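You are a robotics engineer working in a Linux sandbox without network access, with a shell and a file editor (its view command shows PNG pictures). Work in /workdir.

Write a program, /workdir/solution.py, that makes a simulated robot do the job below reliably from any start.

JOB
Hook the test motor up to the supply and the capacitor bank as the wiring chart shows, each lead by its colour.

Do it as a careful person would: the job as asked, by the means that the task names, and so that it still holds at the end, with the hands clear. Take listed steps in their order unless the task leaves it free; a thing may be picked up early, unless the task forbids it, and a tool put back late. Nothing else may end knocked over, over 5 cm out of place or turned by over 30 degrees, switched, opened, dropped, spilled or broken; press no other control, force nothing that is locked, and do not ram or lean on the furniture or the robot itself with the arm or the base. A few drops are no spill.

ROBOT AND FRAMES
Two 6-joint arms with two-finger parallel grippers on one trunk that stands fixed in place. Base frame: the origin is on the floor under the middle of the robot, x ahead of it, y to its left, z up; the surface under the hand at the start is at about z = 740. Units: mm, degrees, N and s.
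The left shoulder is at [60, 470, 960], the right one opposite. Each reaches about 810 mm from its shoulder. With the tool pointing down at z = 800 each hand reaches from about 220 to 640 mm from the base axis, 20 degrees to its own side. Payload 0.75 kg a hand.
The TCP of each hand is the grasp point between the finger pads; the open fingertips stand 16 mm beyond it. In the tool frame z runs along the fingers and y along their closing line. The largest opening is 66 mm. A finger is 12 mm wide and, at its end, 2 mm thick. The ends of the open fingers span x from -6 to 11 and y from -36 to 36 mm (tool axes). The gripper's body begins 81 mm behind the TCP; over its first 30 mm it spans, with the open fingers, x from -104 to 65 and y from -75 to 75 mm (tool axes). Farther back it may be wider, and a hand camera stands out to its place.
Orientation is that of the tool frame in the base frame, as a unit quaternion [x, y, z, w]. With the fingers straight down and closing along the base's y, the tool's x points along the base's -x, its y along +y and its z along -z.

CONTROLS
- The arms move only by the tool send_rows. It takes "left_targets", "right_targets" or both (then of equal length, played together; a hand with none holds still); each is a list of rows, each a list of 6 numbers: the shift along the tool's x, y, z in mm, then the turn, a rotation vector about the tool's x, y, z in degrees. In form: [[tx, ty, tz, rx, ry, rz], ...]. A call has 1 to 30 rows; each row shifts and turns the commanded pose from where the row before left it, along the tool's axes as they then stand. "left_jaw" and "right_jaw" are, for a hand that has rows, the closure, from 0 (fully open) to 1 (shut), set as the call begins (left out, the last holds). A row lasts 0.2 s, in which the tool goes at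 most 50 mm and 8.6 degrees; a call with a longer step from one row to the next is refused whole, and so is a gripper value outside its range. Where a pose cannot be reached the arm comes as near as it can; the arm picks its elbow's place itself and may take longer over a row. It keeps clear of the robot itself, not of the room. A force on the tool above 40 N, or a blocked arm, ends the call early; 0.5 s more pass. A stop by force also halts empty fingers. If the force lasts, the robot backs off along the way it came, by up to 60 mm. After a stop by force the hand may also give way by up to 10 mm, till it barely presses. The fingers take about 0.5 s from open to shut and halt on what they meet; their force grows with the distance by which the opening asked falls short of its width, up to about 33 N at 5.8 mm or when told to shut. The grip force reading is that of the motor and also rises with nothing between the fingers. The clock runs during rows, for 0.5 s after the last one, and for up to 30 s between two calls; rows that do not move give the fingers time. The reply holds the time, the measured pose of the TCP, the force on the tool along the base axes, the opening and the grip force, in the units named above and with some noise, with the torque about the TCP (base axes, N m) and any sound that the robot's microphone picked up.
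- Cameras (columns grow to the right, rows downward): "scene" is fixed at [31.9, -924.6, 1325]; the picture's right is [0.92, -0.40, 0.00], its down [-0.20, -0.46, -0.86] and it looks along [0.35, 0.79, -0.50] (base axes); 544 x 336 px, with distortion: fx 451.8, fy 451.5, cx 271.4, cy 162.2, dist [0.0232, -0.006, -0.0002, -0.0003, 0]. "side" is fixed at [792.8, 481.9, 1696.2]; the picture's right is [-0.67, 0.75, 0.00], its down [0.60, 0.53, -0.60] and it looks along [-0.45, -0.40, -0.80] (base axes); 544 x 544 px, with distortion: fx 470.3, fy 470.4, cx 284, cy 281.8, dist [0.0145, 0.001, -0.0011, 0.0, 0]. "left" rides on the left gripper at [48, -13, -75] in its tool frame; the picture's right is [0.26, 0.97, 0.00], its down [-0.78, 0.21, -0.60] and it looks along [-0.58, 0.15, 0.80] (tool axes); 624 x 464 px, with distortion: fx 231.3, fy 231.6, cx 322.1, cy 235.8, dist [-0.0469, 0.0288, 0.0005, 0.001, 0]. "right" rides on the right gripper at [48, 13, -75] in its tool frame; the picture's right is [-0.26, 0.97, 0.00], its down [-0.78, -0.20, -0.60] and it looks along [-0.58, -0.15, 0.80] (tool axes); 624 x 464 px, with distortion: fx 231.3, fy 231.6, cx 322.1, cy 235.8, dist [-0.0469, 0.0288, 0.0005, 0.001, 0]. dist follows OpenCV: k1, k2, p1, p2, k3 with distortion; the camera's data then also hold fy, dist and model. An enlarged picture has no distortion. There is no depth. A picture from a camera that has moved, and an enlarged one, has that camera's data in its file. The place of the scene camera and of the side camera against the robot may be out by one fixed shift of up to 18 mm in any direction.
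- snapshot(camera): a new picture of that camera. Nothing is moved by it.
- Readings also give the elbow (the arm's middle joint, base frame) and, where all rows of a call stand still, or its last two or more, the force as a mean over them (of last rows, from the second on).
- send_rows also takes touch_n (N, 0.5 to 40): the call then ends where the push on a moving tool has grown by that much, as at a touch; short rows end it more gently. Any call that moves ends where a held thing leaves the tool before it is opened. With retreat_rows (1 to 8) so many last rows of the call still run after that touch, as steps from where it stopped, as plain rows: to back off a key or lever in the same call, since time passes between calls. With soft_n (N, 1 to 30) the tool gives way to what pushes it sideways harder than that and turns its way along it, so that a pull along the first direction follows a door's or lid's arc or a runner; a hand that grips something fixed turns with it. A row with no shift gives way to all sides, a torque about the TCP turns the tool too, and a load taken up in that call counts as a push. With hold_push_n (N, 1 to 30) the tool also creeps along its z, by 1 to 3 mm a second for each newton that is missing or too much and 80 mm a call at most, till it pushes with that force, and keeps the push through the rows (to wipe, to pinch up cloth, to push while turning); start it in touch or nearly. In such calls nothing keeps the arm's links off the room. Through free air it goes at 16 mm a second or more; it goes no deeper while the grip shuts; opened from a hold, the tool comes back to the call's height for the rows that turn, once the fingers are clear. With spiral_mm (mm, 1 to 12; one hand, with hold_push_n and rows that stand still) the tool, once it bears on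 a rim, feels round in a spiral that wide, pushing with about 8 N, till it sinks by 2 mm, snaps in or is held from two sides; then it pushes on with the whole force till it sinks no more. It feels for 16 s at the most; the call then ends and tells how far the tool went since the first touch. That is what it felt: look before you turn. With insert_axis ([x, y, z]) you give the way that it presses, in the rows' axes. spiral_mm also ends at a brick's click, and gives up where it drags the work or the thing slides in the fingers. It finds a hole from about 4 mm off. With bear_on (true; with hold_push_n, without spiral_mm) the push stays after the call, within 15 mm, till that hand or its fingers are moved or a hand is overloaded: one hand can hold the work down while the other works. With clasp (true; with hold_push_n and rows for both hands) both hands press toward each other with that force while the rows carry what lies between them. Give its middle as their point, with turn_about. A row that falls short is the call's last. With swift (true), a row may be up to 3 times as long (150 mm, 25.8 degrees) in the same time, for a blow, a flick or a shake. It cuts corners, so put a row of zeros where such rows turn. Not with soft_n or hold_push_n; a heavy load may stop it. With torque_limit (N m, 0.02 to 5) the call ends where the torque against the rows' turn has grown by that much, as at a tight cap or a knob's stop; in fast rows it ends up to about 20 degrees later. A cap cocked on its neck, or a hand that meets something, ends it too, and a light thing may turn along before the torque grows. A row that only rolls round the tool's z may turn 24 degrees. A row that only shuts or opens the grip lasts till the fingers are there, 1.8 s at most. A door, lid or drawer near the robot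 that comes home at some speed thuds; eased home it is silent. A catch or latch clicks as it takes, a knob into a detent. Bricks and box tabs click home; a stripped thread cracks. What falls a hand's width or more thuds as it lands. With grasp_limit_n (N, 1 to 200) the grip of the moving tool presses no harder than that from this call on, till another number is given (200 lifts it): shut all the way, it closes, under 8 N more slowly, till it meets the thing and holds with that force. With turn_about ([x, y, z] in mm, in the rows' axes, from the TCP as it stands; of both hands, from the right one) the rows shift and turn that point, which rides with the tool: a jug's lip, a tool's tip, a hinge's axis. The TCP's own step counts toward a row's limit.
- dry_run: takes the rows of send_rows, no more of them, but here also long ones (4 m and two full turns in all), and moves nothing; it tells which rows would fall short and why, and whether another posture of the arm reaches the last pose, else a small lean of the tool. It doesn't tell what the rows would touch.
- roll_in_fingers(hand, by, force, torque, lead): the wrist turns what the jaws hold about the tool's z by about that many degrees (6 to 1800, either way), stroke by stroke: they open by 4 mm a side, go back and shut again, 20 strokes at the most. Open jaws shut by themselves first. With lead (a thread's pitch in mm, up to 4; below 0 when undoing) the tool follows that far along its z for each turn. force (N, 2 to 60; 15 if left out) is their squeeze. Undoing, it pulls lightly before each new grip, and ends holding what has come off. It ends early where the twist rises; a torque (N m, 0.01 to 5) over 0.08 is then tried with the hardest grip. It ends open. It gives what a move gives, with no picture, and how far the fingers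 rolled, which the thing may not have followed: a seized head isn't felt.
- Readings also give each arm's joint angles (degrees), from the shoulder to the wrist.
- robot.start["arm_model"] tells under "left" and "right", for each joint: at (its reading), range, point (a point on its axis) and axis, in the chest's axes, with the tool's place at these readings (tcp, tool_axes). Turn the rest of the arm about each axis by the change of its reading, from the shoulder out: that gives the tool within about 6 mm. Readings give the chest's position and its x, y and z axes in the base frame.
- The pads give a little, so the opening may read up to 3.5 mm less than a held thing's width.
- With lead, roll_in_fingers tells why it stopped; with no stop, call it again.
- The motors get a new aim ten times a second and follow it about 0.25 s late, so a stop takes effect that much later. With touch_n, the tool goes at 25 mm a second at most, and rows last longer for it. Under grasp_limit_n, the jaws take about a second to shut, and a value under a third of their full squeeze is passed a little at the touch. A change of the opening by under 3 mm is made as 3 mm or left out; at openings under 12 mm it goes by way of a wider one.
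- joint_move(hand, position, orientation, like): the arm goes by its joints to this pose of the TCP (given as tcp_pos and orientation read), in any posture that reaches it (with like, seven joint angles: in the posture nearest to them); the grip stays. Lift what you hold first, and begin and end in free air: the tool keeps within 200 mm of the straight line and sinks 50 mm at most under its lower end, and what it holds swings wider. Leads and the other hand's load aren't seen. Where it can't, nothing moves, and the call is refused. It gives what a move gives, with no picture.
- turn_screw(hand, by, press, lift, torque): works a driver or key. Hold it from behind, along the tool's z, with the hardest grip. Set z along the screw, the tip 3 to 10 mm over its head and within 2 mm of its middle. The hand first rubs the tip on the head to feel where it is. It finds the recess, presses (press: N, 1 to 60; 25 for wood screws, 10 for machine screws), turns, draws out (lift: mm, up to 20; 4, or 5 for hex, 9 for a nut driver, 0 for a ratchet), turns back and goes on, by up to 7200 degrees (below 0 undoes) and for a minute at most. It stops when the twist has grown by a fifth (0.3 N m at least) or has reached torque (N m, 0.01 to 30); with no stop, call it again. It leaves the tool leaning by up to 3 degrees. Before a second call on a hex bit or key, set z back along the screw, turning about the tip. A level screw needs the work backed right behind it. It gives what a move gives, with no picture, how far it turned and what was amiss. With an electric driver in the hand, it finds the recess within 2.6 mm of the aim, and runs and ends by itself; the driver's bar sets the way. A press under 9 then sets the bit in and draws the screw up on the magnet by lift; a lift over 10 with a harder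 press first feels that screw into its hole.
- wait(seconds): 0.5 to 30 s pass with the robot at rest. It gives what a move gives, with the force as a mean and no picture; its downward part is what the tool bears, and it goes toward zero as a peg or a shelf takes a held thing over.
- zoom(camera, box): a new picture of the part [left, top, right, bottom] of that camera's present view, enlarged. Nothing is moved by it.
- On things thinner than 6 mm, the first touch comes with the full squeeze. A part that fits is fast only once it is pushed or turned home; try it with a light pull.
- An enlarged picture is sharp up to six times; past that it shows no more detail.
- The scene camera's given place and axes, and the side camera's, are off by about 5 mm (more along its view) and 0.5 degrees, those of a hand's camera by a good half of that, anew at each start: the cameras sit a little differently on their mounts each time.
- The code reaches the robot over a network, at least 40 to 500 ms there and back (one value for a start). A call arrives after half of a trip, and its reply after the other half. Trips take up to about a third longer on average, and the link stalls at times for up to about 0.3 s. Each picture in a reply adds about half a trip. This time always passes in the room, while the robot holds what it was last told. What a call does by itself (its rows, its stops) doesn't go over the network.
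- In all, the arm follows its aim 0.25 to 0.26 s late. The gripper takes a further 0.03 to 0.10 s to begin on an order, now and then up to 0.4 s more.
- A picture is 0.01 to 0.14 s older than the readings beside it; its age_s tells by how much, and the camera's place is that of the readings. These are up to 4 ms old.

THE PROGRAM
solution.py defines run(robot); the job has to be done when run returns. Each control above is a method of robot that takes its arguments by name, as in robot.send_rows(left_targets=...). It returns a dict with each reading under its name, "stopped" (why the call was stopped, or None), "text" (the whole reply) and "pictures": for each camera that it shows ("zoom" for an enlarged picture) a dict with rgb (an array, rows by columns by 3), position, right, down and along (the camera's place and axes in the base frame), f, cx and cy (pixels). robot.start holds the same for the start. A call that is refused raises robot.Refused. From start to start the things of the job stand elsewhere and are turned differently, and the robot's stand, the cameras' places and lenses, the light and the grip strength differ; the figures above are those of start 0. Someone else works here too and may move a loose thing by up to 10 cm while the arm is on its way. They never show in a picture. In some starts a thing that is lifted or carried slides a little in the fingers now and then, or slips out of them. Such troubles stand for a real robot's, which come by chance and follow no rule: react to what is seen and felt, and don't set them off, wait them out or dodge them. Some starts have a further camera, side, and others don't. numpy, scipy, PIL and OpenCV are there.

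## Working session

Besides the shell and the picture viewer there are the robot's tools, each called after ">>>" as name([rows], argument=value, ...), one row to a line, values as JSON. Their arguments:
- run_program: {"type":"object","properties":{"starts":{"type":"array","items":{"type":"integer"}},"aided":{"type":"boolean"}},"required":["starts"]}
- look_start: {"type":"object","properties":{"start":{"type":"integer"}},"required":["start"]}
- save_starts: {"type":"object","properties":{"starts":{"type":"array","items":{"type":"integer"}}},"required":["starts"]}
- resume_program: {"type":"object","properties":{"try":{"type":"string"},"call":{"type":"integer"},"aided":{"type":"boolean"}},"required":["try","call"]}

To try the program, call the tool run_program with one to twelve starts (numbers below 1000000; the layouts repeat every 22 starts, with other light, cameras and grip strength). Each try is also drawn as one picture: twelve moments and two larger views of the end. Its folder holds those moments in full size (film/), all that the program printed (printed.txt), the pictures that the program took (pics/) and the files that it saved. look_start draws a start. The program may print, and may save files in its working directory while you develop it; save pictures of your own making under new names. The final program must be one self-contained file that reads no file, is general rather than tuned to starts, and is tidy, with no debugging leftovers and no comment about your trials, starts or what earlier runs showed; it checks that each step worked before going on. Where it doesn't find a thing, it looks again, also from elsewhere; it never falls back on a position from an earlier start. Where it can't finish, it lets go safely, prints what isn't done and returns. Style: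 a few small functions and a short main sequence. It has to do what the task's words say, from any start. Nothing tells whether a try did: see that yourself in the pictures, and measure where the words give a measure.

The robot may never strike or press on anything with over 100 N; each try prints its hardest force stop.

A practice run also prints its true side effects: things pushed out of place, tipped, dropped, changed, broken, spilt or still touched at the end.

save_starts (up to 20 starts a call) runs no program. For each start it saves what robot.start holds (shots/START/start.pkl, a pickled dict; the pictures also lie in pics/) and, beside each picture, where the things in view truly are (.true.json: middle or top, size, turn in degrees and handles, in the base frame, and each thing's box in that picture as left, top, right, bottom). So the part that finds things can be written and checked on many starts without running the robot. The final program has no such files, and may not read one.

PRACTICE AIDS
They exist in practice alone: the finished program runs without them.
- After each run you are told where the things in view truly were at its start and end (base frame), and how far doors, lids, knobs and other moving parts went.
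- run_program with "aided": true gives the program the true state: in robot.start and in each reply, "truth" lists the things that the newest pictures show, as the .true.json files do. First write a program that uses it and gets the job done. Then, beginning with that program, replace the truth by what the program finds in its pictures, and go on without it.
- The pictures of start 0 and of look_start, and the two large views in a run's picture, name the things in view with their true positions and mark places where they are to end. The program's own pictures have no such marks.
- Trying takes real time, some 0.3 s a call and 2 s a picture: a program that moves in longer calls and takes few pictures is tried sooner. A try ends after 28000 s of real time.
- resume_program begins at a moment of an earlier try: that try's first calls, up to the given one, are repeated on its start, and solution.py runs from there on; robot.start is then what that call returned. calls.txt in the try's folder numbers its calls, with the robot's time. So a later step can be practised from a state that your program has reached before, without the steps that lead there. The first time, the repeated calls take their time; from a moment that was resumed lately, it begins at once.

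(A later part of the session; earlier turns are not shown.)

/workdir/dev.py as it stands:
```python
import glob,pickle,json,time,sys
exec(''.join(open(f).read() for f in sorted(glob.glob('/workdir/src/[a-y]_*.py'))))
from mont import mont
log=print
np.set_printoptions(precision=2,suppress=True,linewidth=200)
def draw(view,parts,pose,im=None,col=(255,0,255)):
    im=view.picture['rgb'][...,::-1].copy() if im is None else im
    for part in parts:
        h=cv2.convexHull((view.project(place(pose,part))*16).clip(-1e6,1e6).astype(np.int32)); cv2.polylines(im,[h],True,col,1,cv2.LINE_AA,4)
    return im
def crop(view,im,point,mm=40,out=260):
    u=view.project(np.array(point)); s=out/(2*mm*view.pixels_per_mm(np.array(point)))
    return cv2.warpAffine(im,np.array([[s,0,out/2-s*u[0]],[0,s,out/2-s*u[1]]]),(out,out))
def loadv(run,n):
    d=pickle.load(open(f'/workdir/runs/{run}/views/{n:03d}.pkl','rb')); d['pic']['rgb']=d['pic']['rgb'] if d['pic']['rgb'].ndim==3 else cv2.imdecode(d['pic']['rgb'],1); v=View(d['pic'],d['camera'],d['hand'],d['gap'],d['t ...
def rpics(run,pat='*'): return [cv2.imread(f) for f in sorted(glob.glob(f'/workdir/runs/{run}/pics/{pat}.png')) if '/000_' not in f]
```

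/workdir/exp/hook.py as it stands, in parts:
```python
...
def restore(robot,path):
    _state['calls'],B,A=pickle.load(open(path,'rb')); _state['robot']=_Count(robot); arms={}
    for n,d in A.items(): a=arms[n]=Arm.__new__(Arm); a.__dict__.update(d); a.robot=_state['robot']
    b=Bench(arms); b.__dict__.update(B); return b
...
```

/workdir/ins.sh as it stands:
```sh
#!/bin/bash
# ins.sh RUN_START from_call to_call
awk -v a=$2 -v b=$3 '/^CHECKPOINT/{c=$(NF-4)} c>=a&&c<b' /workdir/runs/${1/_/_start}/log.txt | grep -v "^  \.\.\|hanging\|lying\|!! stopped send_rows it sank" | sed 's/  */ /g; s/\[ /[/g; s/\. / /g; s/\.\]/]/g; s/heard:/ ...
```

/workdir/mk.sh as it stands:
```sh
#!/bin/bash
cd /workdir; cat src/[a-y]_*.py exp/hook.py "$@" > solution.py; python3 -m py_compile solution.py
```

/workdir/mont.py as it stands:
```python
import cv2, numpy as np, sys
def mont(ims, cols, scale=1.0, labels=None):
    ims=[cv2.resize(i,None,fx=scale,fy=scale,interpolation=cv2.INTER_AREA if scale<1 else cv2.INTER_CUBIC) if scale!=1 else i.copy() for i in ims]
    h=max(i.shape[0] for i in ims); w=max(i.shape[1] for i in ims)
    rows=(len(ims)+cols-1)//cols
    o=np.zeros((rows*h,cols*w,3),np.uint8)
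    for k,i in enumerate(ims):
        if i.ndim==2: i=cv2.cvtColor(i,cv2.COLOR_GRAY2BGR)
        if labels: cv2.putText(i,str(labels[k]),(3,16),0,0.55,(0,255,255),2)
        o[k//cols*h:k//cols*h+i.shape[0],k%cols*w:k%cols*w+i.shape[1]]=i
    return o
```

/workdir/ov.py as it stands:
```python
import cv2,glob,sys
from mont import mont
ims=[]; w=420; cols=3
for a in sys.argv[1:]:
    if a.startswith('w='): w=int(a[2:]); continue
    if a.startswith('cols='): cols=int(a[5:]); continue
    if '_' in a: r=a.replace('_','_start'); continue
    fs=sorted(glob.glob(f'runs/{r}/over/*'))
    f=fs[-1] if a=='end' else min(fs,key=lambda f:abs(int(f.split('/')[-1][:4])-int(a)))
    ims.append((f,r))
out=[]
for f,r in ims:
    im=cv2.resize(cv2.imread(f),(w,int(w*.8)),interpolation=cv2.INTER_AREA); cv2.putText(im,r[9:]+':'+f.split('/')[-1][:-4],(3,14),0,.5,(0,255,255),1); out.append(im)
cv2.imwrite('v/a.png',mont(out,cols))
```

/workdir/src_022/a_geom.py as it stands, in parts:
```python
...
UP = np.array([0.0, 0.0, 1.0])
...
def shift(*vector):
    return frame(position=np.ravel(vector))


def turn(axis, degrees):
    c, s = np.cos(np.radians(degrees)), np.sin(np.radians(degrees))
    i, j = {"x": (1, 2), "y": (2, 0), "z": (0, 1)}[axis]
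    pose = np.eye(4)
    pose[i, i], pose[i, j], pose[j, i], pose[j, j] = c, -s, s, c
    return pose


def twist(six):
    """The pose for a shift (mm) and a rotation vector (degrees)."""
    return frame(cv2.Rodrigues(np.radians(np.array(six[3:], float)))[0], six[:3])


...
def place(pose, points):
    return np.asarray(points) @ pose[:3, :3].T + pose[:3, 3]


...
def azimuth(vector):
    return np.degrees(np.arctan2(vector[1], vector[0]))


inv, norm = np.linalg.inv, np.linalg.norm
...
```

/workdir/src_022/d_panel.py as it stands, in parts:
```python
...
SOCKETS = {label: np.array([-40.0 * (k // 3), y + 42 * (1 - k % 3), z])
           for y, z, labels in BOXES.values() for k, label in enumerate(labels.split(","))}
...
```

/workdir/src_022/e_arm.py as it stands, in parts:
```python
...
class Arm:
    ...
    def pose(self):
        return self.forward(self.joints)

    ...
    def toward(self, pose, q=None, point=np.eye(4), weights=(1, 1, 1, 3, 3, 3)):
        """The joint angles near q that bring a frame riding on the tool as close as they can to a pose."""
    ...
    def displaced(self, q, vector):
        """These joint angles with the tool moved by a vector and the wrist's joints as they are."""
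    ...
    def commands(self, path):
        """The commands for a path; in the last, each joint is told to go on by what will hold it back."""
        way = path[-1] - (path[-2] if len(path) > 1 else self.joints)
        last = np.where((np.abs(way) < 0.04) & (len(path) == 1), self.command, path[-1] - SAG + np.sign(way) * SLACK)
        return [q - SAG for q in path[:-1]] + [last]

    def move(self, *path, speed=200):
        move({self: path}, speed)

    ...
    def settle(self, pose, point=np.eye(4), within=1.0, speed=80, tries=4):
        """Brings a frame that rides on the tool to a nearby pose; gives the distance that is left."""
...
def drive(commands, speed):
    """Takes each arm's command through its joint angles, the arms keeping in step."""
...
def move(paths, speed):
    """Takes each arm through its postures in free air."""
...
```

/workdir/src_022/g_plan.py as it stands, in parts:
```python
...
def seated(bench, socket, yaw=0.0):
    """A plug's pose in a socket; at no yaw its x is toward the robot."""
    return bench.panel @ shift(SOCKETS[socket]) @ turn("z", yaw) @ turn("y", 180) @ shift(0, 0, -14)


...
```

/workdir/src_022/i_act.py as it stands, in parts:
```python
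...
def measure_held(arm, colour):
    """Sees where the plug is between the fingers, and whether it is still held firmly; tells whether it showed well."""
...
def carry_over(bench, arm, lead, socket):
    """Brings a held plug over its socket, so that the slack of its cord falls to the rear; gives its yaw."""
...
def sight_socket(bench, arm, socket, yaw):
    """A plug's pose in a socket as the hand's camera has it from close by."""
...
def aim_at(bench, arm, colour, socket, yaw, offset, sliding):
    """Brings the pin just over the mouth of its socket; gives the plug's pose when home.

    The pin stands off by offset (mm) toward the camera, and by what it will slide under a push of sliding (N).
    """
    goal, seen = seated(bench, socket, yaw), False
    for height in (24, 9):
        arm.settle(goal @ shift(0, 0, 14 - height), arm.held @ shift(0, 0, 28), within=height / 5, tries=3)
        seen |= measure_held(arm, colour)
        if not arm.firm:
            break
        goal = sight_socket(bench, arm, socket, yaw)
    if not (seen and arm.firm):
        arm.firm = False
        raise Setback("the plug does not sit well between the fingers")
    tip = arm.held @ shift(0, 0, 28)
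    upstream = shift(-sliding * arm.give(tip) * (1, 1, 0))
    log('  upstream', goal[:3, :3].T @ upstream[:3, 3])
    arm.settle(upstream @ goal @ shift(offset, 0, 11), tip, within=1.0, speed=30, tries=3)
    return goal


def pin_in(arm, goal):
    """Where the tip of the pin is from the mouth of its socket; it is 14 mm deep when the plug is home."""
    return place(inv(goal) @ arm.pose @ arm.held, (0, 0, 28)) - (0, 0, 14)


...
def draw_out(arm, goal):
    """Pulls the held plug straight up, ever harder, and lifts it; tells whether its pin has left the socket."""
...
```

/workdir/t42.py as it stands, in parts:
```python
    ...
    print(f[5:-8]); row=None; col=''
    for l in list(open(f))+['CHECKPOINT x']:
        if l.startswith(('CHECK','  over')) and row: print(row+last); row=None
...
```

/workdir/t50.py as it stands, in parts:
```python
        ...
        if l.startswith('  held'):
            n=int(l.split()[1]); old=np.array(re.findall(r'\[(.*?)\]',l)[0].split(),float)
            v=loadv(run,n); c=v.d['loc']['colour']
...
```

```bash
cd /workdir && cat > t51.py <<'E'
import re,sys,glob,pickle,numpy as np
from dev import *
def vec(l,k=0): return np.array(re.findall(r'\[(.*?)\]',l)[k].replace(',',' ').split(),float)
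R=sys.argv[1]; rows=[]
for f in sorted(glob.glob(f'runs/{R}_*/log.txt')):
    run=f[5:-8]; D=lambda n:pickle.load(open(f'runs/{run}/views/{n:03d}.pkl','rb'))
    last=sorted(glob.glob(f'runs/{run}/views/*.pkl'))[-1]; d=pickle.load(open(last,'rb')); P=d['panel']
    U=[np.array(x['centre']) for g in sorted(glob.glob(f'runs/{run}/views/*.pkl'))[::-1][:40] for x in (pickle.load(open(g,'rb'))['truth'] or []) if 'plug' in x['name'] and norm(np.array(x['centre'])-place(P,(0,0,7)))<9]
    U=np.median(U,0)-(0,0,7); print(run,U,P[:3,3]); row=None; end=''
    for l in list(open(f))+['CHECKPOINT x']:
        if l.startswith(('CHECK','  held')) and row: print(row+end); row=None
        if l.startswith('CHECK'): col=l.split()[1]
        if l.startswith('  carry'): s=l[8:l.index('[')].strip(); yaw=float(l.split()[-2])
        if l.startswith('  held'): h=vec(l); hn=int(l.split()[1]); q=float(l.split()[-2])
        if l.startswith('  aim'): off=vec(l)
        if l.startswith('  upstream'): up=vec(l)
        if l.startswith('  over'):
            o=vec(l); t=float(l.split()[-1]); d=D(hn); pose=d['hand']@d['meant']@twist(h); bel=place(pose,(0,0,7))-place(d['panel'],SOCKETS[s])-off
            T=[x for x in d['truth'] if x['name']==col+' test plug']; T=min(T,key=lambda x:norm(np.array(x['centre'])-pose[:3,3])) if T else None
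            if T: e=(turn('z',yaw)@turn('y',180))[:3,:3].T@(np.array(T['centre'])-U-SOCKETS[s]-bel); tr=f"e{e[0]:5.1f}{e[1]:5.1f}{e[2]:5.1f} t{T.get('tilt',-1):3d}/{np.degrees(np.arccos(-pose[2,2])):2.0f}"
            else: tr=' '*24
            row=f'{col[:3]} {s:5}{yaw:4.0f} v{hn:<3} h{h[0]:5.1f}{h[2]:5.1f}{h[4]:4.0f} q{q:.1f} {tr} |u{up[0]:5.1f}{up[1]:5.1f} o{o[0]:5.1f}{o[1]:5.1f}'; end=''
        if l.startswith('  felt'): o=vec(l); row+=f' |f{o[0]:5.1f}{o[1]:5.1f}{o[2]:5.1f}{float(l.split("]")[-1].split()[0])-t:3.0f}s'+(' SNAP'*('snap' in l))
        if l.startswith('  press'): o=vec(l); end=f' |p{l.split()[1]:>4}{o[0]:5.1f}{o[1]:5.1f}{o[2]:5.1f}'+(' SNAP' if 'snap' in l else '')
E
python3 t51.py 022 > /tmp/t.txt; sed -n 1,62p /tmp/t.txt
```

```text
022_start25 [ 401. -100.  788.] [403.25 -99.42 786.58]
bla Z1    -60 v55  h -0.9  0.7  -6 q1.6 e  1.5 -0.5 -0.8 t  1/ 2 |u  3.0  0.1 o  2.4 -0.0 |f-14.0  0.6  1.5 19s
bla Z1    -60 v59  h -0.9  0.6  -3 q1.6 e  1.7 -0.9 -0.5 t  5/ 2 |u  1.2  0.0 o -2.6 -0.8 |f-13.5  0.4  0.9 19s
bla Z1    -60 v63  h -0.9  0.5  -5 q1.6 e  1.5 -0.7 -0.3 t  0/ 1 |u  4.2  0.1 o  5.0  0.3 |f -3.2  2.1  9.6  6s |p  20 -1.0  2.1 15.1 SNAP
bla COM     0 v67  h -2.2  1.1   0 q1.8 e  3.3  0.4 -1.1 t  1/ 0 |u  1.4 -1.3 o -0.4 -0.8 |f -5.7  0.7 10.3 10s
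bla COM     0 v71  h -2.3  1.1   5 q1.6 e  4.3  0.0 -0.3 t  1/ 2 |u  0.6 -0.5 o -2.8 -0.5 |f -4.8  0.2  8.2  3s |p  25 -3.9 -0.4 14.3 SNAP
blu U2    -20 v87  h  3.2 -1.2   1 q1.3 e  2.5  0.0 -0.2 t  0/ 1 |u  0.8 -1.8 o -0.4 -1.5 |f -3.5  0.3  8.8  4s |p  20 -3.3  0.0 13.6 SNAP
blu N       0 v91  h  1.9 -0.9  -0 q1.2 e  2.6 -0.5  0.3 t  7/ 6 |u  1.3  1.8 o -0.0  3.2 |f -3.5  1.0 13.9 10s SNAP
red U1    -10 v109 h -1.7  1.0  -2 q1.2 e  1.5 -0.4 -0.1 t  1/ 1 |u  1.0 -1.9 o -0.6 -1.4 |f -2.8  0.4  8.7  6s |p  20 -2.3 -0.2 13.6 SNAP
red 230 V   0 v113 h  2.5 -1.0   1 q1.4 e  1.0 -0.2 -0.3 t  1/ 0 |u  1.1  1.7 o -1.0  2.6 |f -1.8  1.4 14.7 10s SNAP
yel Z2    -40 v185 h -0.0 -0.2  -1 q1.3                          |u  2.3  1.3 o  1.2  4.4 |f -3.4  1.3 10.0  6s |p  32 -1.0  2.1 16.1 SNAP
yel 20 uF   0 v189 h -3.1  2.5  -0 q1.2                          |u  1.3 -1.4 o  0.6 -1.1 |f -2.1  0.4  8.2  4s |p  25 -1.5  0.0 14.2 SNAP
gre PE    -10 v209 h -1.4 -0.9   8 q1.2 e  1.6 -0.2  0.1 t  2/ 1 |u  0.8 -1.7 o -0.9 -3.3 |f -4.4  0.5  7.4  8s |p  33 -2.5 -0.3 14.9 SNAP
gre EARTH -20 v213 h -0.7  0.6  12 q1.6 e  1.7 -0.6 -0.1 t  2/ 1 |u  1.7  1.5 o -0.0  3.4 |f -2.0  1.4 14.1 12s SNAP
whi TH    -20 v253 h  0.3 -0.6   4 q1.2 e  0.8 -0.3  0.5 t  2/ 1 |u  0.6 -1.8 o -1.0 -1.4 |f -1.8  0.5  9.1  4s |p  20 -1.6  0.5 13.6 SNAP
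whi TEMP  -20 v257 h  1.8  0.1  -4 q1.6 e -0.0 -0.6  0.0 t  2/ 0 |u  1.7  1.3 o  0.8  1.5 |f -8.6  0.1  1.8 18s
whi TEMP  -20 v261 h  2.0 -0.8   4 q1.3 e  0.4 -0.3  0.3 t  2/ 0 |u  0.7  0.5 o -4.0 -1.4 |f -4.8 -4.2  4.1 18s
whi TEMP  -20 v265 h  1.3 -0.4  -1 q1.1 e  4.4 -1.0 -2.9 t 23/ 5 |u  2.4  1.8 o  2.5  2.2 |f -4.7 -2.8 10.5 14s
whi TEMP  -20 v269 h  0.3 -4.3   2 q1.0 e  5.3 -0.7 -1.6 t 37/ 3 |u  0.0  0.0 o -1.5  0.6 |f-10.4 -6.0 13.5 19s
whi TH    -20 v280 h -1.2 -0.9  -2 q1.2 e  0.4 -0.9  0.5 t  2/ 1 |u  0.7 -1.8 o -0.6 -3.5 |f -1.3  0.7 12.4 19s |p  14 -1.3  0.9 13.9 SNAP
whi TEMP  -20 v284 h  0.8 -0.5  -4 q1.6 e  0.3 -0.2  0.6 t  2/ 1 |u  1.7  1.3 o  0.5  1.0 |f -0.8  1.3 13.9 11s SNAP
gre PE      0 v297 h -2.7 -0.6  -0 q1.2 e  0.8 -0.2  0.6 t  0/ 1 |u  1.1 -1.6 o -0.7 -2.1 |f -2.1  0.5 13.6 13s SNAP
gre PE      0 v309 h -1.2 -0.3   1 q1.1 e  1.1 -0.2  0.3 t  1/ 1 |u  1.1 -1.7 o  0.6 -4.2 |f -2.3  0.4 13.5 11s SNAP
gre EARTH  20 v313 h -0.6 -1.5  -1 q0.9 e  3.6  0.0  0.3 t  1/ 0 |u  0.7  1.8 o -0.6  2.3 |f -3.5  0.2 10.0 19s |p  20 -3.2  0.8 14.1 SNAP
gre PE      0 v326 h -2.4 -1.1   0 q1.2 e  0.4 -0.2  0.0 t  1/ 1 |u  1.1 -1.6 o -1.0 -2.3 |f -2.1  0.6 13.6 11s SNAP
gre EARTH  20 v330 h -0.0  0.8   1 q1.2 e  0.4 -0.3 -0.1 t  1/ 1 |u  0.7  1.8 o -0.5  1.4 |f -1.2  0.5 10.1 18s |p  20 -1.2  1.0 14.5 SNAP
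022_start31 [351.  50. 788.] [352.7   49.47 788.11]
red U1     20 v34  h -1.6 -0.5  -0 q0.9 e  2.0 -0.3 -0.6 t  0/ 1 |u  1.7 -1.7 o  0.1 -1.1 |f -3.4 -0.8  9.3  4s |p  20 -3.5 -1.3 14.3 SNAP
red 230 V  10 v38  h  0.5 -0.5   8 q1.4 e  1.8 -0.6 -0.6 t  2/ 0 |u  0.7  1.3 o -1.0  1.5 |f -2.3  0.2 13.5 12s SNAP
blu U2     10 v57  h -0.4 -0.7  -2 q1.2 e  3.6 -0.1  0.1 t  1/ 3 |u  1.4 -1.8 o -0.6 -2.4 |f -1.8 -4.9  0.5 18s
blu U2     10 v61  h  1.7 -1.0   2 q1.1 e  1.3  0.5 -0.1 t  1/ 2 |u  0.6 -0.7 o -3.3 -0.8 |f -3.1 -0.3  9.8  7s |p  20 -3.0 -0.7 14.1 SNAP
blu N      10 v65  h  2.3 -1.7   0 q1.4 e  2.5 -0.4 -0.6 t  1/ 1 |u  0.8  1.5 o -1.2  2.1 |f -2.5 -0.1 15.1 12s SNAP
bla Z1     10 v87  h  0.1  2.2   0 q1.5 e  2.2 -0.0 -0.7 t  2/ 2 |u  0.9  1.9 o -0.0  1.5 |f -5.7 -6.2  1.2 18s
bla Z1     10 v91  h -0.5  2.2   1 q1.5 e  2.9 -1.1 -0.5 t  0/ 1 |u  0.4  0.8 o -2.9  1.5 |f -2.2 -0.3 11.2  8s |p  20 -2.3  0.1 15.3 SNAP
bla COM     0 v95  h -2.8 -1.0  -4 q1.4 e  0.8 -0.6  0.1 t  2/ 0 |u  1.1 -1.7 o -0.1 -1.1 |f -2.3  0.0  9.1  4s |p  20 -2.3 -0.6 13.8 SNAP
whi TH     50 v136 h -0.1  2.1   2 q1.0 e -0.6 -0.2 -0.4 t  2/ 8 |u  2.6 -0.7 o  1.2 -0.0 |f -7.3 -0.6  6.1 19s
whi TH     50 v140 h -2.2  1.2   7 q1.0 e  1.4  0.1  0.2 t 14/ 3 |u  1.0 -0.2 o -1.9 -0.5 |f -8.4  2.1  6.4 18s
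whi TH     40 v151 h  0.7  0.4  -2 q1.0 e  0.2 -0.8 -0.5 t  3/ 1 |u  2.1 -1.2 o  2.2 -1.8 |f -2.6 -0.2  8.4  4s |p  29 -1.6 -1.5 14.3 SNAP
whi TEMP  -70 v155 h -1.2  3.0   6 q0.8 e -0.4  0.2 -0.4 t 18/ 5 |u  1.3 -1.0 o -1.0 -1.3 |f  1.4 -5.3  9.3 18s
whi TEMP  -70 v159 h -2.9  1.5   1 q0.8 e  4.2 -1.4 -2.1 t 54/ 5 |u  0.6 -0.4 o -1.8  0.9 |f -3.7 -3.4 16.0 14s
whi TH     50 v174 h -0.3 -0.6  -3 q0.9 e -0.2 -0.2 -0.8 t  1/10 |u  2.6 -0.6 o  1.0  0.6 |f -3.8  2.2  3.8 19s
whi TH     50 v178 h -0.2 -0.4  -3 q0.6 e  0.7 -0.1 -1.6 t  7/17 |u  1.0 -0.3 o -2.6 -0.9 |f -2.9 -1.0  9.2 11s |p  32 -0.9 -2.0 14.5 SNAP
whi TEMP   40 v182 h  1.8  1.7  -1 q1.6 e -0.6  0.2 -0.6 t  2/ 1 |u  0.2  1.2 o -1.3  1.7 |f -0.7 -0.8  9.9 18s |p  32 -0.7 -0.2 15.3 SNAP
gre PE     50 v213 h -1.7 -0.9   7 q1.4 e  1.9 -0.2 -0.2 t  2/ 0 |u  2.6 -0.6 o  0.3 -2.3 |f -4.4 -0.7  8.7  4s |p  25 -3.0 -1.4 13.8 SNAP
gre EARTH  60 v217 h -1.8 -0.9  -6 q1.2 e  0.3 -0.1 -0.7 t  1/ 0 |u -0.0  1.1 o -1.2  1.3 |f -1.1 -1.2 11.9 18s |p  14 -0.9 -0.9 15.5 SNAP
yel Z2     30 v239 h  1.7  0.9  -1 q1.5                          |u  0.3  1.8 o -0.7 -0.6 |f -1.9 -0.4 10.8 18s |p  20 -1.9 -0.3 14.5 SNAP
yel 20 uF -50 v243 h -0.1  3.3  -3 q1.0                          |u  0.0 -1.4 o -1.7 -2.1 |f -4.5 -2.6  1.3 18s
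yel 20 uF -50 v247 h -1.1  3.5  -2 q1.1                          |u  0.0 -0.6 o -2.4 -0.2 |f -8.7 -2.3  1.8 18s
yel 20 uF -50 v251 h  0.8  2.6   2 q1.1                          |u  0.0 -1.9 o  0.3 -2.7 |f -6.8 -7.4  0.3 18s
yel 20 uF -50 v255 h  1.0  2.5   4 q1.2                          |u  0.0  0.0 o -1.1 -0.1 |f-11.4 -1.1  2.2 18s
yel Z2      0 v288 h -6.0  6.3   3 q1.3                          |u  1.0  1.9 o -0.5  1.5 |f -1.0  0.2  9.5  3s |p  20 -0.9  0.3 14.6 SNAP
yel 20 uF   0 v292 h -1.9  2.0  -4 q1.1                          |u  1.0 -1.7 o -0.1 -0.5 |f -2.5  0.1  8.8  8s |p  20 -2.7 -0.4 14.0 SNAP
022_start37 [451.   0. 788.] [445.99   6.31 787.84]
red U1     10 v35  h  0.5  0.3  -0 q1.4 e  1.4  0.3 -0.2 t  1/ 1 |u  1.8 -1.7 o  0.4 -1.2 |f -3.3 -0.1 10.2  8s |p  20 -3.1 -0.5 14.4 SNAP
red 230 V   0 v39  h  1.8  0.8   3 q1.3 e  1.4 -0.7 -0.3 t  2/ 1 |u  1.5  1.5 o -0.1  1.7 |f -2.4  0.9  9.2 16s |p  20 -0.8  1.3 15.5 SNAP
bla Z1    -10 v62  h  1.0 -0.2  -1 q1.4 e  1.4  0.2  0.1 t  1/ 1 |u  1.7  1.7 o  0.6  2.4 |f -2.5  0.6  8.6  7s |p  20 -1.8  0.7 15.7 SNAP
bla COM     0 v66  h -0.0 -0.2   3 q1.6 e  0.7  0.3  0.1 t  2/ 1 |u  1.5 -1.6 o  1.0 -1.8 |f -3.0 -0.3  8.8  4s |p  20 -2.2 -0.5 13.6 SNAP
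blu U2      0 v87  h  2.6 -2.4  -1 q1.3 e  2.2  0.5 -0.0 t  2/ 1 |u  1.5 -1.8 o  0.1 -1.6 |f -3.5 -0.0  9.8  7s |p  20 -3.4 -0.5 14.3 SNAP
blu N      10 v91  h  1.1  0.2  -4 q1.3 e  2.1 -0.2 -0.1 t  3/ 1 |u  1.2  1.7 o -0.3  1.4 |f -2.6  0.6 14.7 12s SNAP
whi TH     10 v117 h  0.3 -0.1   2 q1.2 e  0.7 -0.2 -0.4 t  3/ 0 |u  1.6 -1.8 o  0.4 -1.9 |f -3.1 -0.1  8.7  5s |p  29 -2.1 -1.0 14.3 SNAP
whi TEMP    0 v121 h  2.6  2.0   0 q1.5 e  0.4 -0.8  0.4 t  2/ 1 |u  1.3  1.4 o  0.4  1.5 |f -1.7  0.6  8.9  7s |p  33  0.8  0.7 17.0 SNAP
yel Z2      0 v148 h  0.7 -2.4  -5 q1.0                          |u  1.3  1.9 o -1.5  0.4 |f -3.6 -6.2  1.6 19s
```

```bash
cd /workdir && sed -n '63,200p' /tmp/t.txt; ./ins.sh 022_31 992 1075 | tail -32
```

```text
yel Z2      0 v152 h  0.5 -2.4  -4 q1.1                          |u  0.5  0.8 o -2.8  1.7 |f -0.6  1.0  7.5 10s |p  20 -0.2  1.1 15.1 SNAP
yel 20 uF   0 v156 h -0.6  1.7   3 q1.4                          |u  1.2 -1.6 o -0.4 -1.7 |f -2.5 -0.0  9.1  3s |p  20 -2.0 -0.7 14.1 SNAP
gre PE      0 v269 h  3.3  0.3  10 q1.4 e  4.7  0.6  0.6 t 13/ 1 |u  1.2 -1.8 o -0.5 -2.1 |f  0.6 -3.1  7.1 16s
gre PE      0 v310 h  0.9  0.2   7 q1.2 e -0.3  0.1  1.6 t 16/ 3 |u  1.3 -1.9 o -0.4 -1.8 |f -4.3 -0.0  3.1 12s
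gre PE      0 v314 h -0.2  1.1   1 q1.3 e  1.3  0.8  1.6 t  8/ 8 |u  0.5 -0.8 o -3.3 -1.1 |f -5.3 -2.8  0.6 18s
gre PE      0 v318 h  0.4 -1.7  -0 q1.0 e  2.0  0.1  3.0 t 17/ 2 |u  1.8 -2.6 o  2.7 -2.9 |f  1.6 -5.2 -0.5 18s
gre PE      0 v322 h  0.7 -0.4   3 q1.0 e  1.9  0.5  1.1 t 27/ 8 |u  0.0  0.0 o -1.7  1.0 |f -2.5 -0.6  0.7 18s
gre PE      0 v332 h -0.8  0.2   7 q1.2 e -0.1 -0.4  0.8 t  2/ 0 |u  1.3 -1.9 o  0.1 -1.7 |f -1.9 -0.1  8.6  4s |p  20 -1.9 -0.5 13.3 SNAP
gre EARTH  10 v336 h  0.8  0.6  -0 q1.4 e  1.8  0.1  0.4 t  0/ 1 |u  1.0  1.7 o -1.1  2.2 |f -1.3  0.7 13.9  9s SNAP
022_start48 [501. -50. 788.] [506.9  -43.63 788.69]
red U1      0 v47  h -0.4 -0.7  -2 q1.1 e  1.8  0.1  1.2 t  0/ 3 |u  1.7 -1.8 o -0.2 -1.2 |f -3.2 -0.3  8.6  8s |p  25 -3.0 -1.0 12.4 SNAP
red 230 V   0 v51  h -1.6  0.7  -1 q1.2 e  1.0 -0.3 -0.6 t  4/ 1 |u  1.7  1.6 o -0.1  2.0 |f -2.5  0.6  9.2  3s |p  20 -1.4  1.0 15.0 SNAP
blu U2     10 v96  h -0.6 -0.1  -0 q1.1 e  1.8 -0.2 -0.2 t  1/ 1 |u  2.0 -1.4 o  1.2 -2.9 |f -2.2 -0.3 11.9 11s |p  14 -1.9 -0.5 13.2 SNAP
blu N       0 v100 h -2.9 -1.0   0 q1.2 e  2.5 -1.0  0.1 t  3/ 1 |u  1.6  1.7 o  0.4  2.7 |f -4.4  0.9  9.7 18s |p  14 -4.0  1.0 14.6 SNAP
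yel Z2    -30 v129 h -1.0  1.1   4 q1.3                          |u  2.2  1.3 o  0.4 -0.1 |f -2.6  0.7 10.0  3s |p  20 -1.5  1.3 15.0 SNAP
yel 20 uF   0 v133 h -2.6  0.2   4 q1.0                          |u  1.7 -1.4 o -0.3 -1.2 |f -2.9  0.1  9.0  4s |p  25 -2.2 -0.7 13.4 SNAP
gre PE    -20 v160 h -2.8 -0.5  -6 q1.2 e  2.2 -0.3 -0.1 t  0/ 1 |u  1.1 -1.9 o -0.7 -2.8 |f -3.2  0.5  7.6  8s |p  20 -3.5 -0.4 13.6 SNAP
gre EARTH   0 v164 h  0.4  1.0   4 q1.3 e  3.5 -0.7 -0.2 t  8/ 0 |u  1.5  1.7 o -0.0  1.3 |f -8.4 -0.0  6.8 15s
gre EARTH   0 v168 h  3.2 -5.4   3 q0.9 e  2.8 -0.9  1.8 t 31/ 1 |u  0.6  0.7 o -2.3  1.0 |f -6.7 -0.3  6.8 11s
gre PE    -10 v182 h -2.9  0.0  -1 q1.1 e  1.3 -0.5 -0.2 t  2/ 1 |u  1.3 -1.9 o  0.2 -2.2 |f -3.5 -0.2  8.6  4s |p  29 -2.8 -1.2 13.6 SNAP
gre EARTH   0 v186 h -2.0  0.4   2 q1.4 e  2.8 -0.1 -0.2 t  1/ 7 |u  1.4  1.7 o  0.3  0.5 |f -0.3 -2.8  3.0 18s
gre EARTH   0 v190 h  1.3 -3.9  -3 q1.1 e  1.7 -0.2  2.9 t 20/ 3 |u  0.6  0.7 o -3.0  1.1 |f-11.8 -3.7  4.9 14s
gre PE    -10 v202 h -3.8 -0.7  -0 q1.2 e  1.4 -0.1  0.1 t  1/ 2 |u  1.3 -1.9 o -0.6 -3.5 |f -3.7 -0.4  8.0  6s |p  29 -3.0 -1.1 13.6 SNAP
gre EARTH   0 v206 h -0.9  1.0  -3 q1.3 e  1.1 -0.5 -0.6 t  0/ 1 |u  1.5  1.7 o  0.7  2.6 |f -2.7  0.2  9.4  5s |p  20 -2.0  0.7 14.4 SNAP
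whi TH      0 v270 h -6.0  1.0  -2 q1.2 e -0.4 -0.8  0.4 t  2/ 2 |u  1.6 -1.8 o -0.9 -2.1 |f -2.2  0.1  7.2  3s |p  20 -0.0 -0.7 13.8 SNAP
whi TEMP    0 v274 h -3.0  3.2  -3 q1.4 e -0.8 -0.3 -0.0 t  2/ 1 |u  1.5  1.6 o -0.4  0.8 |f -0.9  0.2  7.9  5s |p  25  0.6  0.7 14.6 SNAP
 aim 248 [0 -0 0.1] [-0 0 0] 4 1.0
 upstream [0 -0.6 0 ]
 over [-2.4 -0.2 -3.1] 1932.9
 felt [-8.7 -2.3 1.8] [-0.6 1.4 9.6] 1951.0 
 unload [-17 -5.1 1.9] [1.3 9.9 4.2] 
 pull 6 [-30.3 -19.6 -6.5] [2.6 9.1 -3.9] 11.9 
 held 249 [0.8 -0.4 2.5 1.4 -0.7 -0.7] 1.18 11.9
 aim 250 [0.1 -0 0 ] [-0 0 0] 5 1.0
 held 251 [0.8 -0.4 2.6 1.3 2.4 1.1] 1.08 11.9
 aim 252 [0 -0 0] [-0 0 0] 4 1.0
 upstream [0 -1.9 0 ]
 over [0.3 -2.7 -3.1] 1965.3
 felt [-6.8 -7.4 0.3] [-0.6 0.8 10.1] 1982.8 
 unload [3.3 -7.3 0.2] [1.1 3.2 -3 ] 
 pull 6 [-3.4 -16.9 -15.5] [2.1 9.4 -3.8] 11.9 
 held 253 [1.2 -0.4 2.5 1.8 1.9 -0.3] 1.25 11.9
 aim 254 [0.1 -0 0 ] [-0 0 0] 5 1.0
 held 255 [1 -0.4 2.5 1.8 3.8 -0.1] 1.19 11.9
 aim 256 [0.1 -0 0.2] [-0 0 0] 4 1.0
 upstream [0 0 0]
 over [-1.1 -0.1 -3 ] 1997.3
 felt [-11.4 -1.1 2.2] [-0.6 1.3 9.7] 2015.4 
 unload [-18.9 -4.5 1.3] [0.8 6.1 2.6] 
 pull 6 [-38 -27.1 -9.8] [2.6 8.6 -4.2] 11.9 
 setback the plug does not go in
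CHECKPOINT yellow call 1052 clock 2026.7 view 257
 aim 257 [-0 -0.1 -0 ] [-0.1 0.1 -0 ] 2 0.0
 gap 0.0
 setback the plug is no longer in its socket
CHECKPOINT yellow call 1069 clock 2050.1 view 258
 !! stopped send_rows the force on the tool passed its limit at 40 N (the reading move
 setback stopped in row 10 (right hand): the force on the tool passed its limit at 40 N (the readings are from after the stop); th
```

```bash
cd /workdir && python3 ov.py 022_31 994 1049 1066 1072 1097 1106 022_25 1220 1239 1254 w=440 cols=3
```

```text
(no output)
```

View /workdir/v/a.png

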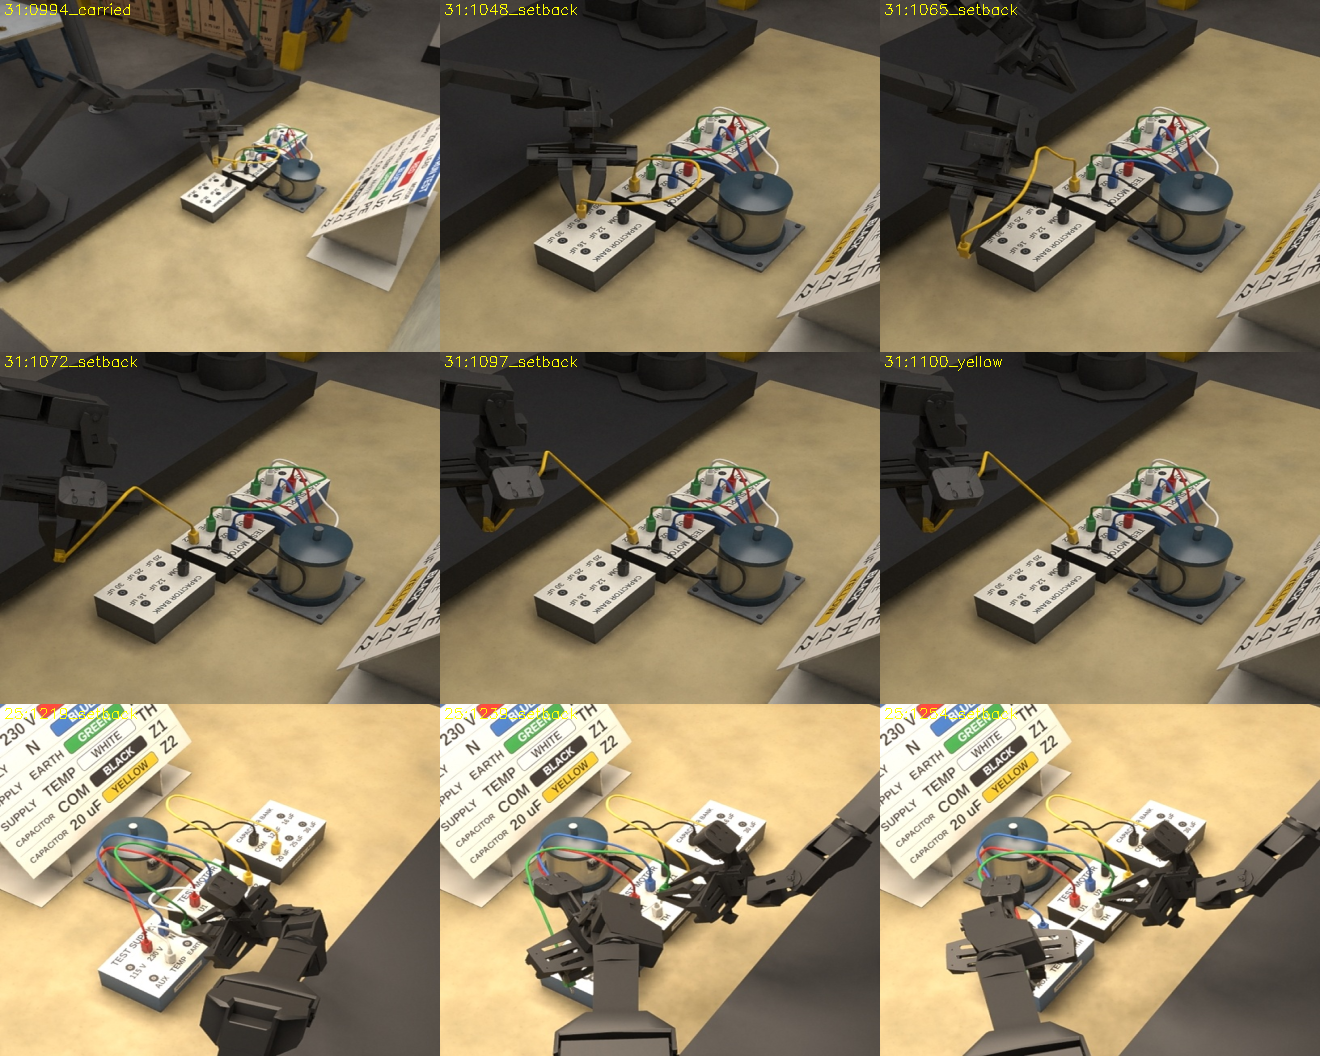

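```bash
cd /workdir
cat > exp/e10.py <<'E'
def stroke(arm, goal, side):
    tip, mouth = arm.held @ shift(0, 0, 28), goal @ shift(0, 0, 14)
    out = turn("z", azimuth(arm.pose[:3, 3] - arm.pose[:3, 2] * arm.reach - arm.shoulder))[:3, :3]
    at = lambda: out.T @ (arm.pose @ tip - mouth)[:3, 3]
    P=[]
    for ahead, up in ((-10, 8), (-7, 4.5), (-4.5, 2)):
        arm.move(arm.toward(shift(out @ (ahead, side, up)) @ mouth, point=tip), speed=60); P.append(at())
    end = arm.toward(shift(out @ (0.5, side, -4.5)) @ mouth, point=tip)
    drive({arm: arm.commands([end])}, speed=10); P.append(at()); f=out.T@arm.force
    ok=False
    if pin_in(arm, goal)[2] > 2.0:
        drive({arm: [arm.command + arm.toward(shift(-4*UP) @ arm.pose) - arm.joints]}, speed=10); P.append(at())
        ok=P[-2][2]-P[-1][2]>1.2
    log(' st',side,*P,'F',f,'IN'*int(ok))
    return ok
def run(robot):
    bench=restore(robot,'/workdir/runs/022_start25/cp_194.pkl'); lead=bench.leads[0]; L,R=bench.arms['left'],bench.arms['right']
    for arm,socket in ((L,'Z1'),(L,'TH'),(R,'PE'),(R,'20 uF'),(R,'COM')):
        yaw=carry_over(bench,arm,lead,socket)
        for rep in range(2):
            goal=seated(bench,socket,yaw)
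            for height in (24,10):
                arm.settle(goal @ shift(0, 0, 14 - height), arm.held @ shift(0, 0, 28), within=height / 3, tries=2)
                measure_held(arm,lead.colour); goal=sight_socket(bench,arm,socket,yaw)
            goal=goal@shift(-1.8,0,0); t=arm.reply['clock']
            for side in (0,1.2,-1.2,2.4,-2.4,0.6,-0.6):
                if stroke(arm,goal,side): break
            log(' took',arm.reply['clock']-t)
            draw_out(arm,goal)
        arm.move(arm.displaced(arm.joints,80*UP))
E
./mk.sh exp/e10.py
```

```text
(no output)
```

>>> resume_program(try="022_start25", call=194, aided=true)

```text
start 25: the program ran to its end; ended at 791 s after 253 calls; force stops 0; side effects: mt black lead a is still touched; mt black lead b is still touched; picture: runs/023_start25/film.png
truly, at the start (base frame, mm): red test lead middle [474.0, 316.0, 743.0]; red test plug middle [601.0, 275.0, 746.0], turned -118.0 degrees; red test plug middle [580.0, 235.0, 746.0], turned -118.0 degrees; blue test lead middle [387.0, 450.0, 743.0]; blue test plug middle [514.0, 407.0, 746.0], turned -118.0 degrees; blue test plug middle [492.0, 368.0, 746.0], turned -118.0 degrees; green test lead middle [428.0, 153.0, 743.0]; green test plug middle [550.0, 151.0, 746.0], turned -83.0 degrees; green test plug middle [556.0, 106.0, 746.0], turned -83.0 degrees; white test lead middle [435.0, -362.0, 743.0]; white test plug middle [494.0, -256.0, 746.0], turned -92.0 degrees; white test plug middle [493.0, -301.0, 746.0], turned -92.0 degrees; black test lead middle [535.0, -482.0, 743.0]; black test plug middle [637.0, -416.0, 746.0], turned -115.0 degrees; black test plug middle [618.0, -457.0, 746.0], turned -115.0 degrees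; yellow test lead middle [389.0, -496.0, 743.0]
truly, at the end (base frame, mm): red test lead middle [474.0, 316.0, 743.0]; red test plug middle [601.0, 275.0, 746.0], turned -118.0 degrees; red test plug middle [580.0, 235.0, 746.0], turned -118.0 degrees; blue test lead middle [387.0, 450.0, 743.0]; blue test plug middle [514.0, 407.0, 746.0], turned -118.0 degrees; blue test plug middle [492.0, 368.0, 746.0], turned -118.0 degrees; green test lead middle [428.0, 153.0, 743.0]; green test plug middle [550.0, 151.0, 746.0], turned -83.0 degrees; green test plug middle [556.0, 106.0, 746.0], turned -83.0 degrees; white test lead middle [435.0, -362.0, 743.0]; white test plug middle [494.0, -256.0, 746.0], turned -92.0 degrees; white test plug middle [493.0, -301.0, 746.0], turned -92.0 degrees; black test lead middle [463.0, -94.0, 936.0]; black test plug middle [448.0, 38.0, 905.0], turned -170.0 degrees; black test plug middle [408.0, -214.0, 907.0], turned 91.0 degrees; yellow test lead middle [389.0, -495.0, 743.0]
```

```bash
cd /workdir && grep -v "^  aim\|^  \.\." runs/023_start25/log.txt | sed 's/  */ /g; s/\[ /[/g; s/\. / /g; s/\.\]/]/g; s/ \]/]/g' | cut -c1-140
```

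```text
 carry Z1 [63.4 14.5 115.4 116.5 7 -126.8] [62 56.6 58 -9.1 21.4 9.3] -60 -5.31
 held 0 [-0 0.4 0.6 -0.3 -7.1 0.7] 1.62 11.8
 held 2 [-0.6 0.6 0.6 -0.4 -5.7 -0.8] 1.59 11.8
 st 0 [-11.7 0.3 -0.6] [-10.1 -0.3 1.4] [-0.9 0 12.9] [3.6 1.5 -0.6] F [-12 0.1 4.5] 
 st 1.2 [-10.2 3.1 -0.7] [-8.4 1.1 2.5] [-3.8 1.2 8.8] [0.6 1.4 -1.5] F [-11.4 0.2 1.9] 
 st -1.2 [-11.4 0.1 2.4] [-6.2 -1.4 9.6] [-4.8 -1.6 5] [3.9 -2.8 -0.8] F [-12.2 0.3 3.6] 
 st 2.4 [-10.4 -0.8 -0.5] [-7.2 2.7 5.1] [-2.9 4.1 9.6] [0.9 2.5 -1.3] F [-17.5 0.5 5.5] 
 st -2.4 [-10.9 -1.9 -0.3] [-10 -2.1 0.9] [-0.8 -2.3 14.1] [1.7 -3.4 -0.6] F [-11.5 0.3 3.4] 
 st 0.6 [-10.9 -2.3 -0.2] [-10 1.3 1.1] [-1.4 1.4 13.7] [0.9 1 -1.3] F [-17.5 -0.1 5.2] 
 st -0.6 [-10.7 1.2 -0.2] [-8.3 -0.2 3.4] [-2.5 -1.1 11.1] [2.7 -1.6 -0.7] F [-12 0 3.5] 
 took 54.9
 pull 6 [-4.1 -2.1 -19.6] [6.5 -11.4 0.1] 11.8 
 held 4 [-0.6 0.5 0.8 0 -5.6 0] 1.52 11.8
 held 6 [-0.6 0.6 0.6 -0.2 -5.4 -1.2] 1.73 11.8
 st 0 [-11.8 -1.3 -0.3] [-6.7 0.1 8.2] [-2.6 1.3 7.6] [0.2 0.6 -1.6] F [-17.1 0.5 5.4] 
 st 1.2 [-11.5 1.2 -0.6] [-7.7 1.3 4.6] [-2.8 1.5 10.4] [-0.5 1.7 -2.7] [0.9 1.4 -2.7] F [-16.8 -0.2 4.6] 
 st -1.2 [-10.8 0.4 -0.4] [-9 -2.3 2.7] [-1.4 -1.2 13.4] [1.2 -1.7 -0.7] F [-7 -0.1 3.9] 
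 st 2.4 [-10.8 2.6 0.2] [-9.1 3.6 2.1] [-2 3 12.4] [0.5 1.3 -2.6] [0.9 1.3 -2.8] F [-13.8 0.8 3.6] 
 st -2.4 [-11.2 -4.1 -0.8] [-8.6 -4.3 3.1] [-2.7 -2 12.6] [2.5 -2 -0.7] F [-10.9 -0.2 4.4] 
 st 0.6 [-11.3 1.3 -0.8] [-6.4 2.1 7.1] [-3.4 0.7 8.4] [0.1 1.6 -2.6] [0.9 1.5 -2.8] F [-19.7 0.5 6.4] 
 st -0.6 [-9.7 -0.7 0.6] [-9.1 -1 2.1] [-3.2 -0.3 10.3] [1.3 -0.3 -0.9] F [-11.4 0.3 2.9] 
 took 59.8
 pull 6 [-0.5 -0.4 -17.3] [5.5 -9.3 0.1] 11.8 
 carry TH [61 44.5 62.8 -0.1 20 -1.8] [74.2 55.2 61.7 -54.7 60.6 99.4] 0 -0.21
 held 8 [0.1 0.5 0.4 0.2 -2 -1.3] 1.37 11.8
 held 10 [-0.2 0.5 0.6 -0.1 -5.3 -0.7] 1.5 11.8
 st 0 [-11 -1.2 2.9] [-5.7 -1.1 9.1] [-5.4 0 3.1] [0 0.9 -2.7] [0.2 1 -2.8] F [-13.9 -1.5 4.7] 
 st 1.2 [-9.9 0.7 1.9] [-9.5 1 2.4] [-2.3 2.1 9.8] [0.5 2 -1.8] F [-13.2 -0.6 4.7] 
 st -1.2 [-11.9 0.4 1.6] [-6.9 -0.5 6.2] [-3.5 -1 7.4] [1.2 -0.8 -1.1] F [-12.2 0.3 5.3] 
 st 2.4 [-9.6 1.2 0.6] [-6.7 1.8 5.4] [-3.7 2.6 8.6] [0.2 1.8 -2.1] [0.3 1.8 -2.1] F [-12.4 -1.5 5.1] 
 st -2.4 [-12.3 -0.9 1.1] [-6.2 -3.2 9.6] [-4.3 -2.5 1.9] [1.5 -2.1 -1.1] F [-11.2 -0.2 4.5] 
 st 0.6 [-11.9 -1.5 1.6] [-5.5 0.4 8.8] [-5.3 2.8 4.7] [-0.4 1.2 -2.9] [-0.2 1.2 -3] F [-13.3 -0.3 4.2] 
 st -0.6 [-10 -0.7 0.4] [-8.8 -1.3 4.4] [-0.1 -0.8 11.5] [1.1 -0.2 -1.4] F [-14 -0.8 6.1] 
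 took 56.7
 pull 6 [0.1 -1.8 -17.9] [3.1 -12.1 -3.8] 11.8 
 held 12 [0.2 0.5 0.3 -0.1 -3.3 -1.9] 1.5 11.8
 held 14 [-0.4 0.6 0.6 0.1 -4.6 -1] 1.65 11.8
 st 0 [-10.2 -2.2 0.5] [-6.8 0.6 5.2] [-3.5 0.2 9.4] [-0.8 0.5 -3.4] [-0.3 0.5 -4.6] F [-8.9 -0.1 3.3] IN
 took 10.7
 pull 6 [-0.5 0.9 3.7] [-2.1 -1.7 -1.5] 11.8 
 pull 12 [-4.1 -4.1 -13.3] [1.6 -6.4 -3.8] 11.8 
 carry PE [41.2 1.8 127.1 -55.1 45.6 85] [70.8 34 110.6 -84.1 50.6 134.9] 0 0.0
 held 16 [-1.7 -0.1 0.4 -0.3 4 -0.6] 1.2 11.8
 held 18 [-0.5 0.1 -0 0.1 3.8 -1.7] 1.24 11.8
 st 0 [-8.1 0.1 6.9] [-6.8 -0.3 7.3] [-5.3 -0.5 1.5] [1 0.2 -1] F [-7.6 3.2 8.5] 
 st 1.2 [-9.5 0.7 5.9] [-8.9 0.6 7] [-5 1.1 2.3] [0.7 0.6 -3.2] [0.6 0.8 -6.8] F [-8.8 0.6 6.3] IN
 took 16.7
 pull 6 [0.3 0.8 6.8] [-3.4 0.8 -3.8] 11.8 
 pull 12 [0.4 0.6 4.6] [-1.5 -2.7 -7.4] 11.8 
 pull 17 [-3.6 8.9 -11.3] [-0.1 0.5 -4.2] 11.8 
 held 20 [0.6 0.3 0.4 1.1 -0.7 -1.2] 1.57 11.8
 held 22 [-3.9 -0.6 1.9 0.2 1.2 1.9] 1.79 11.8
 st 0 [-11.4 -0.3 6.9] [-8 -0.4 6.4] [-3.9 -0.5 1.7] [0.4 -0.7 -1.5] F [-7.1 0.1 5.8] 
 st 1.2 [-9.2 1.7 6.1] [-8.2 1.6 6.5] [-4.3 1.1 2.5] [1.4 1.1 -1.6] F [-8.2 1.2 7.3] 
 st -1.2 [-9.7 -0.7 5.2] [-7.4 -1.7 5.2] [-3.7 -1.8 3.9] [0.2 -2.2 -1.6] F [-6.8 0.3 6.6] 
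 st 2.4 [-10.1 2.7 5.5] [-7.5 2.8 7.1] [-4.9 3 2.9] [1.7 1.8 -1.7] F [-7.8 1 7.3] 
 st -2.4 [-7.1 -2.8 6] [-7.1 -2.8 6.2] [-6.7 -3.2 0.9] [0.7 -3.1 -2.5] [1.5 -4.1 -4.8] F [-5.5 -0.5 4.6] IN
 took 36.5
 pull 6 [-4.8 0.3 4.8] [-6 1.1 -0.9] 11.8 
 pull 12 [-0.4 11.2 -4.2] [-0.1 -0.5 -4.3] 11.8 
 carry 20 uF [72.8 20.8 113.8 -86.9 53.3 134.4] [63.6 22.6 137.7 -107.5 50 156] 0 0.0
 held 24 [-3.1 -0.4 0.7 -0.2 5.3 2.3] 1.55 11.8
 held 26 [-2.4 -0.3 1.3 0.3 0.8 2.9] 1.53 11.8
 st 0 [-7.6 0.8 7.2] [-9.5 -0.5 3.7] [-6 -0.2 1.4] [0.7 -1.7 -1.7] F [-4.3 -0.5 4.6] 
 st 1.2 [-8.6 0.9 8.7] [-8.6 2.9 4.5] [-4 0.5 1.8] [1.7 -1 -1.5] F [-5.8 0.1 8] 
 st -1.2 [-9 -1.1 8.9] [-9.1 -1.9 3.3] [-5.1 -2 0.7] [1.8 -2.3 -2.3] [2.4 -2.9 -4.4] F [-4.2 -1.5 3.5] IN
 took 23.4
 pull 6 [-3.9 0.7 4.2] [-4.9 -1.9 0.2] 11.8 
 pull 12 [-6.4 5.5 -4.5] [0.2 0.3 -4.5] 11.8 
 held 28 [-2.2 -0.2 1.1 1.1 0.2 2.6] 1.54 11.8
 held 30 [-3.2 -0.5 1.8 0.5 1.5 2.3] 1.78 11.8
 st 0 [-8.1 1.1 8.7] [-8.5 0.1 3.6] [-5.2 -0.4 2] [1.7 -2.1 -2.2] [2.4 -3.4 -5.6] F [-4.7 -0.8 5.2] IN
 took 9.9
 pull 6 [-4.4 0.4 5] [-6.3 -0.4 -0.3] 11.8 
 pull 12 [-6.1 4.7 -1.2] [-0.3 -0.3 -4.4] 11.8 
 pull 17 [-8.4 9.1 -30.7] [2.6 4.5 -4.7] 11.8 
 carry COM [62.9 0.7 140.8 -107.4 50.3 154] [56.4 24.3 133.6 -113.8 46.9 154.6] 0 0.0
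 held 32 [-0.2 0.2 0.6 0.8 1.1 0.4] 1.39 11.8
 held 34 [-2.7 -0.4 1.2 0.2 2.9 2.6] 1.68 11.8
 st 0 [-8.2 0.9 6.9] [-6.8 -1.1 10] [-2.6 1.1 4.8] [1.2 -1.8 -2.5] [1.5 -2.5 -5.1] F [-3.2 -0.8 4.7] IN
 took 10.0
 pull 6 [-3.3 0.2 4.4] [-5.1 -1.6 -1.6] 11.8 
 pull 12 [-5.9 3.5 -2.5] [-0.7 -0.7 -5] 11.8 
 held 36 [-3.7 -0.6 1.9 0.1 2.6 1.4] 1.5 11.8
 held 38 [0.4 0.4 0.3 0.9 0.3 1] 1.56 11.8
 st 0 [-7.4 0.4 8.5] [-8.7 -0.5 3.9] [-4.8 -0.2 2.2] [1.1 -1 -3.2] [1.2 -0.9 -6.8] F [-7.5 1.1 5.8] IN
 took 9.8
 pull 6 [-1.5 0.5 6.9] [-4.4 -2.9 -3.1] 11.8 
 pull 12 [-1.4 0.5 5.8] [-3.8 -1 -6.3] 11.8 
 pull 17 [-7.3 5.9 -7] [-0.9 0.2 -5.8] 11.8 
```

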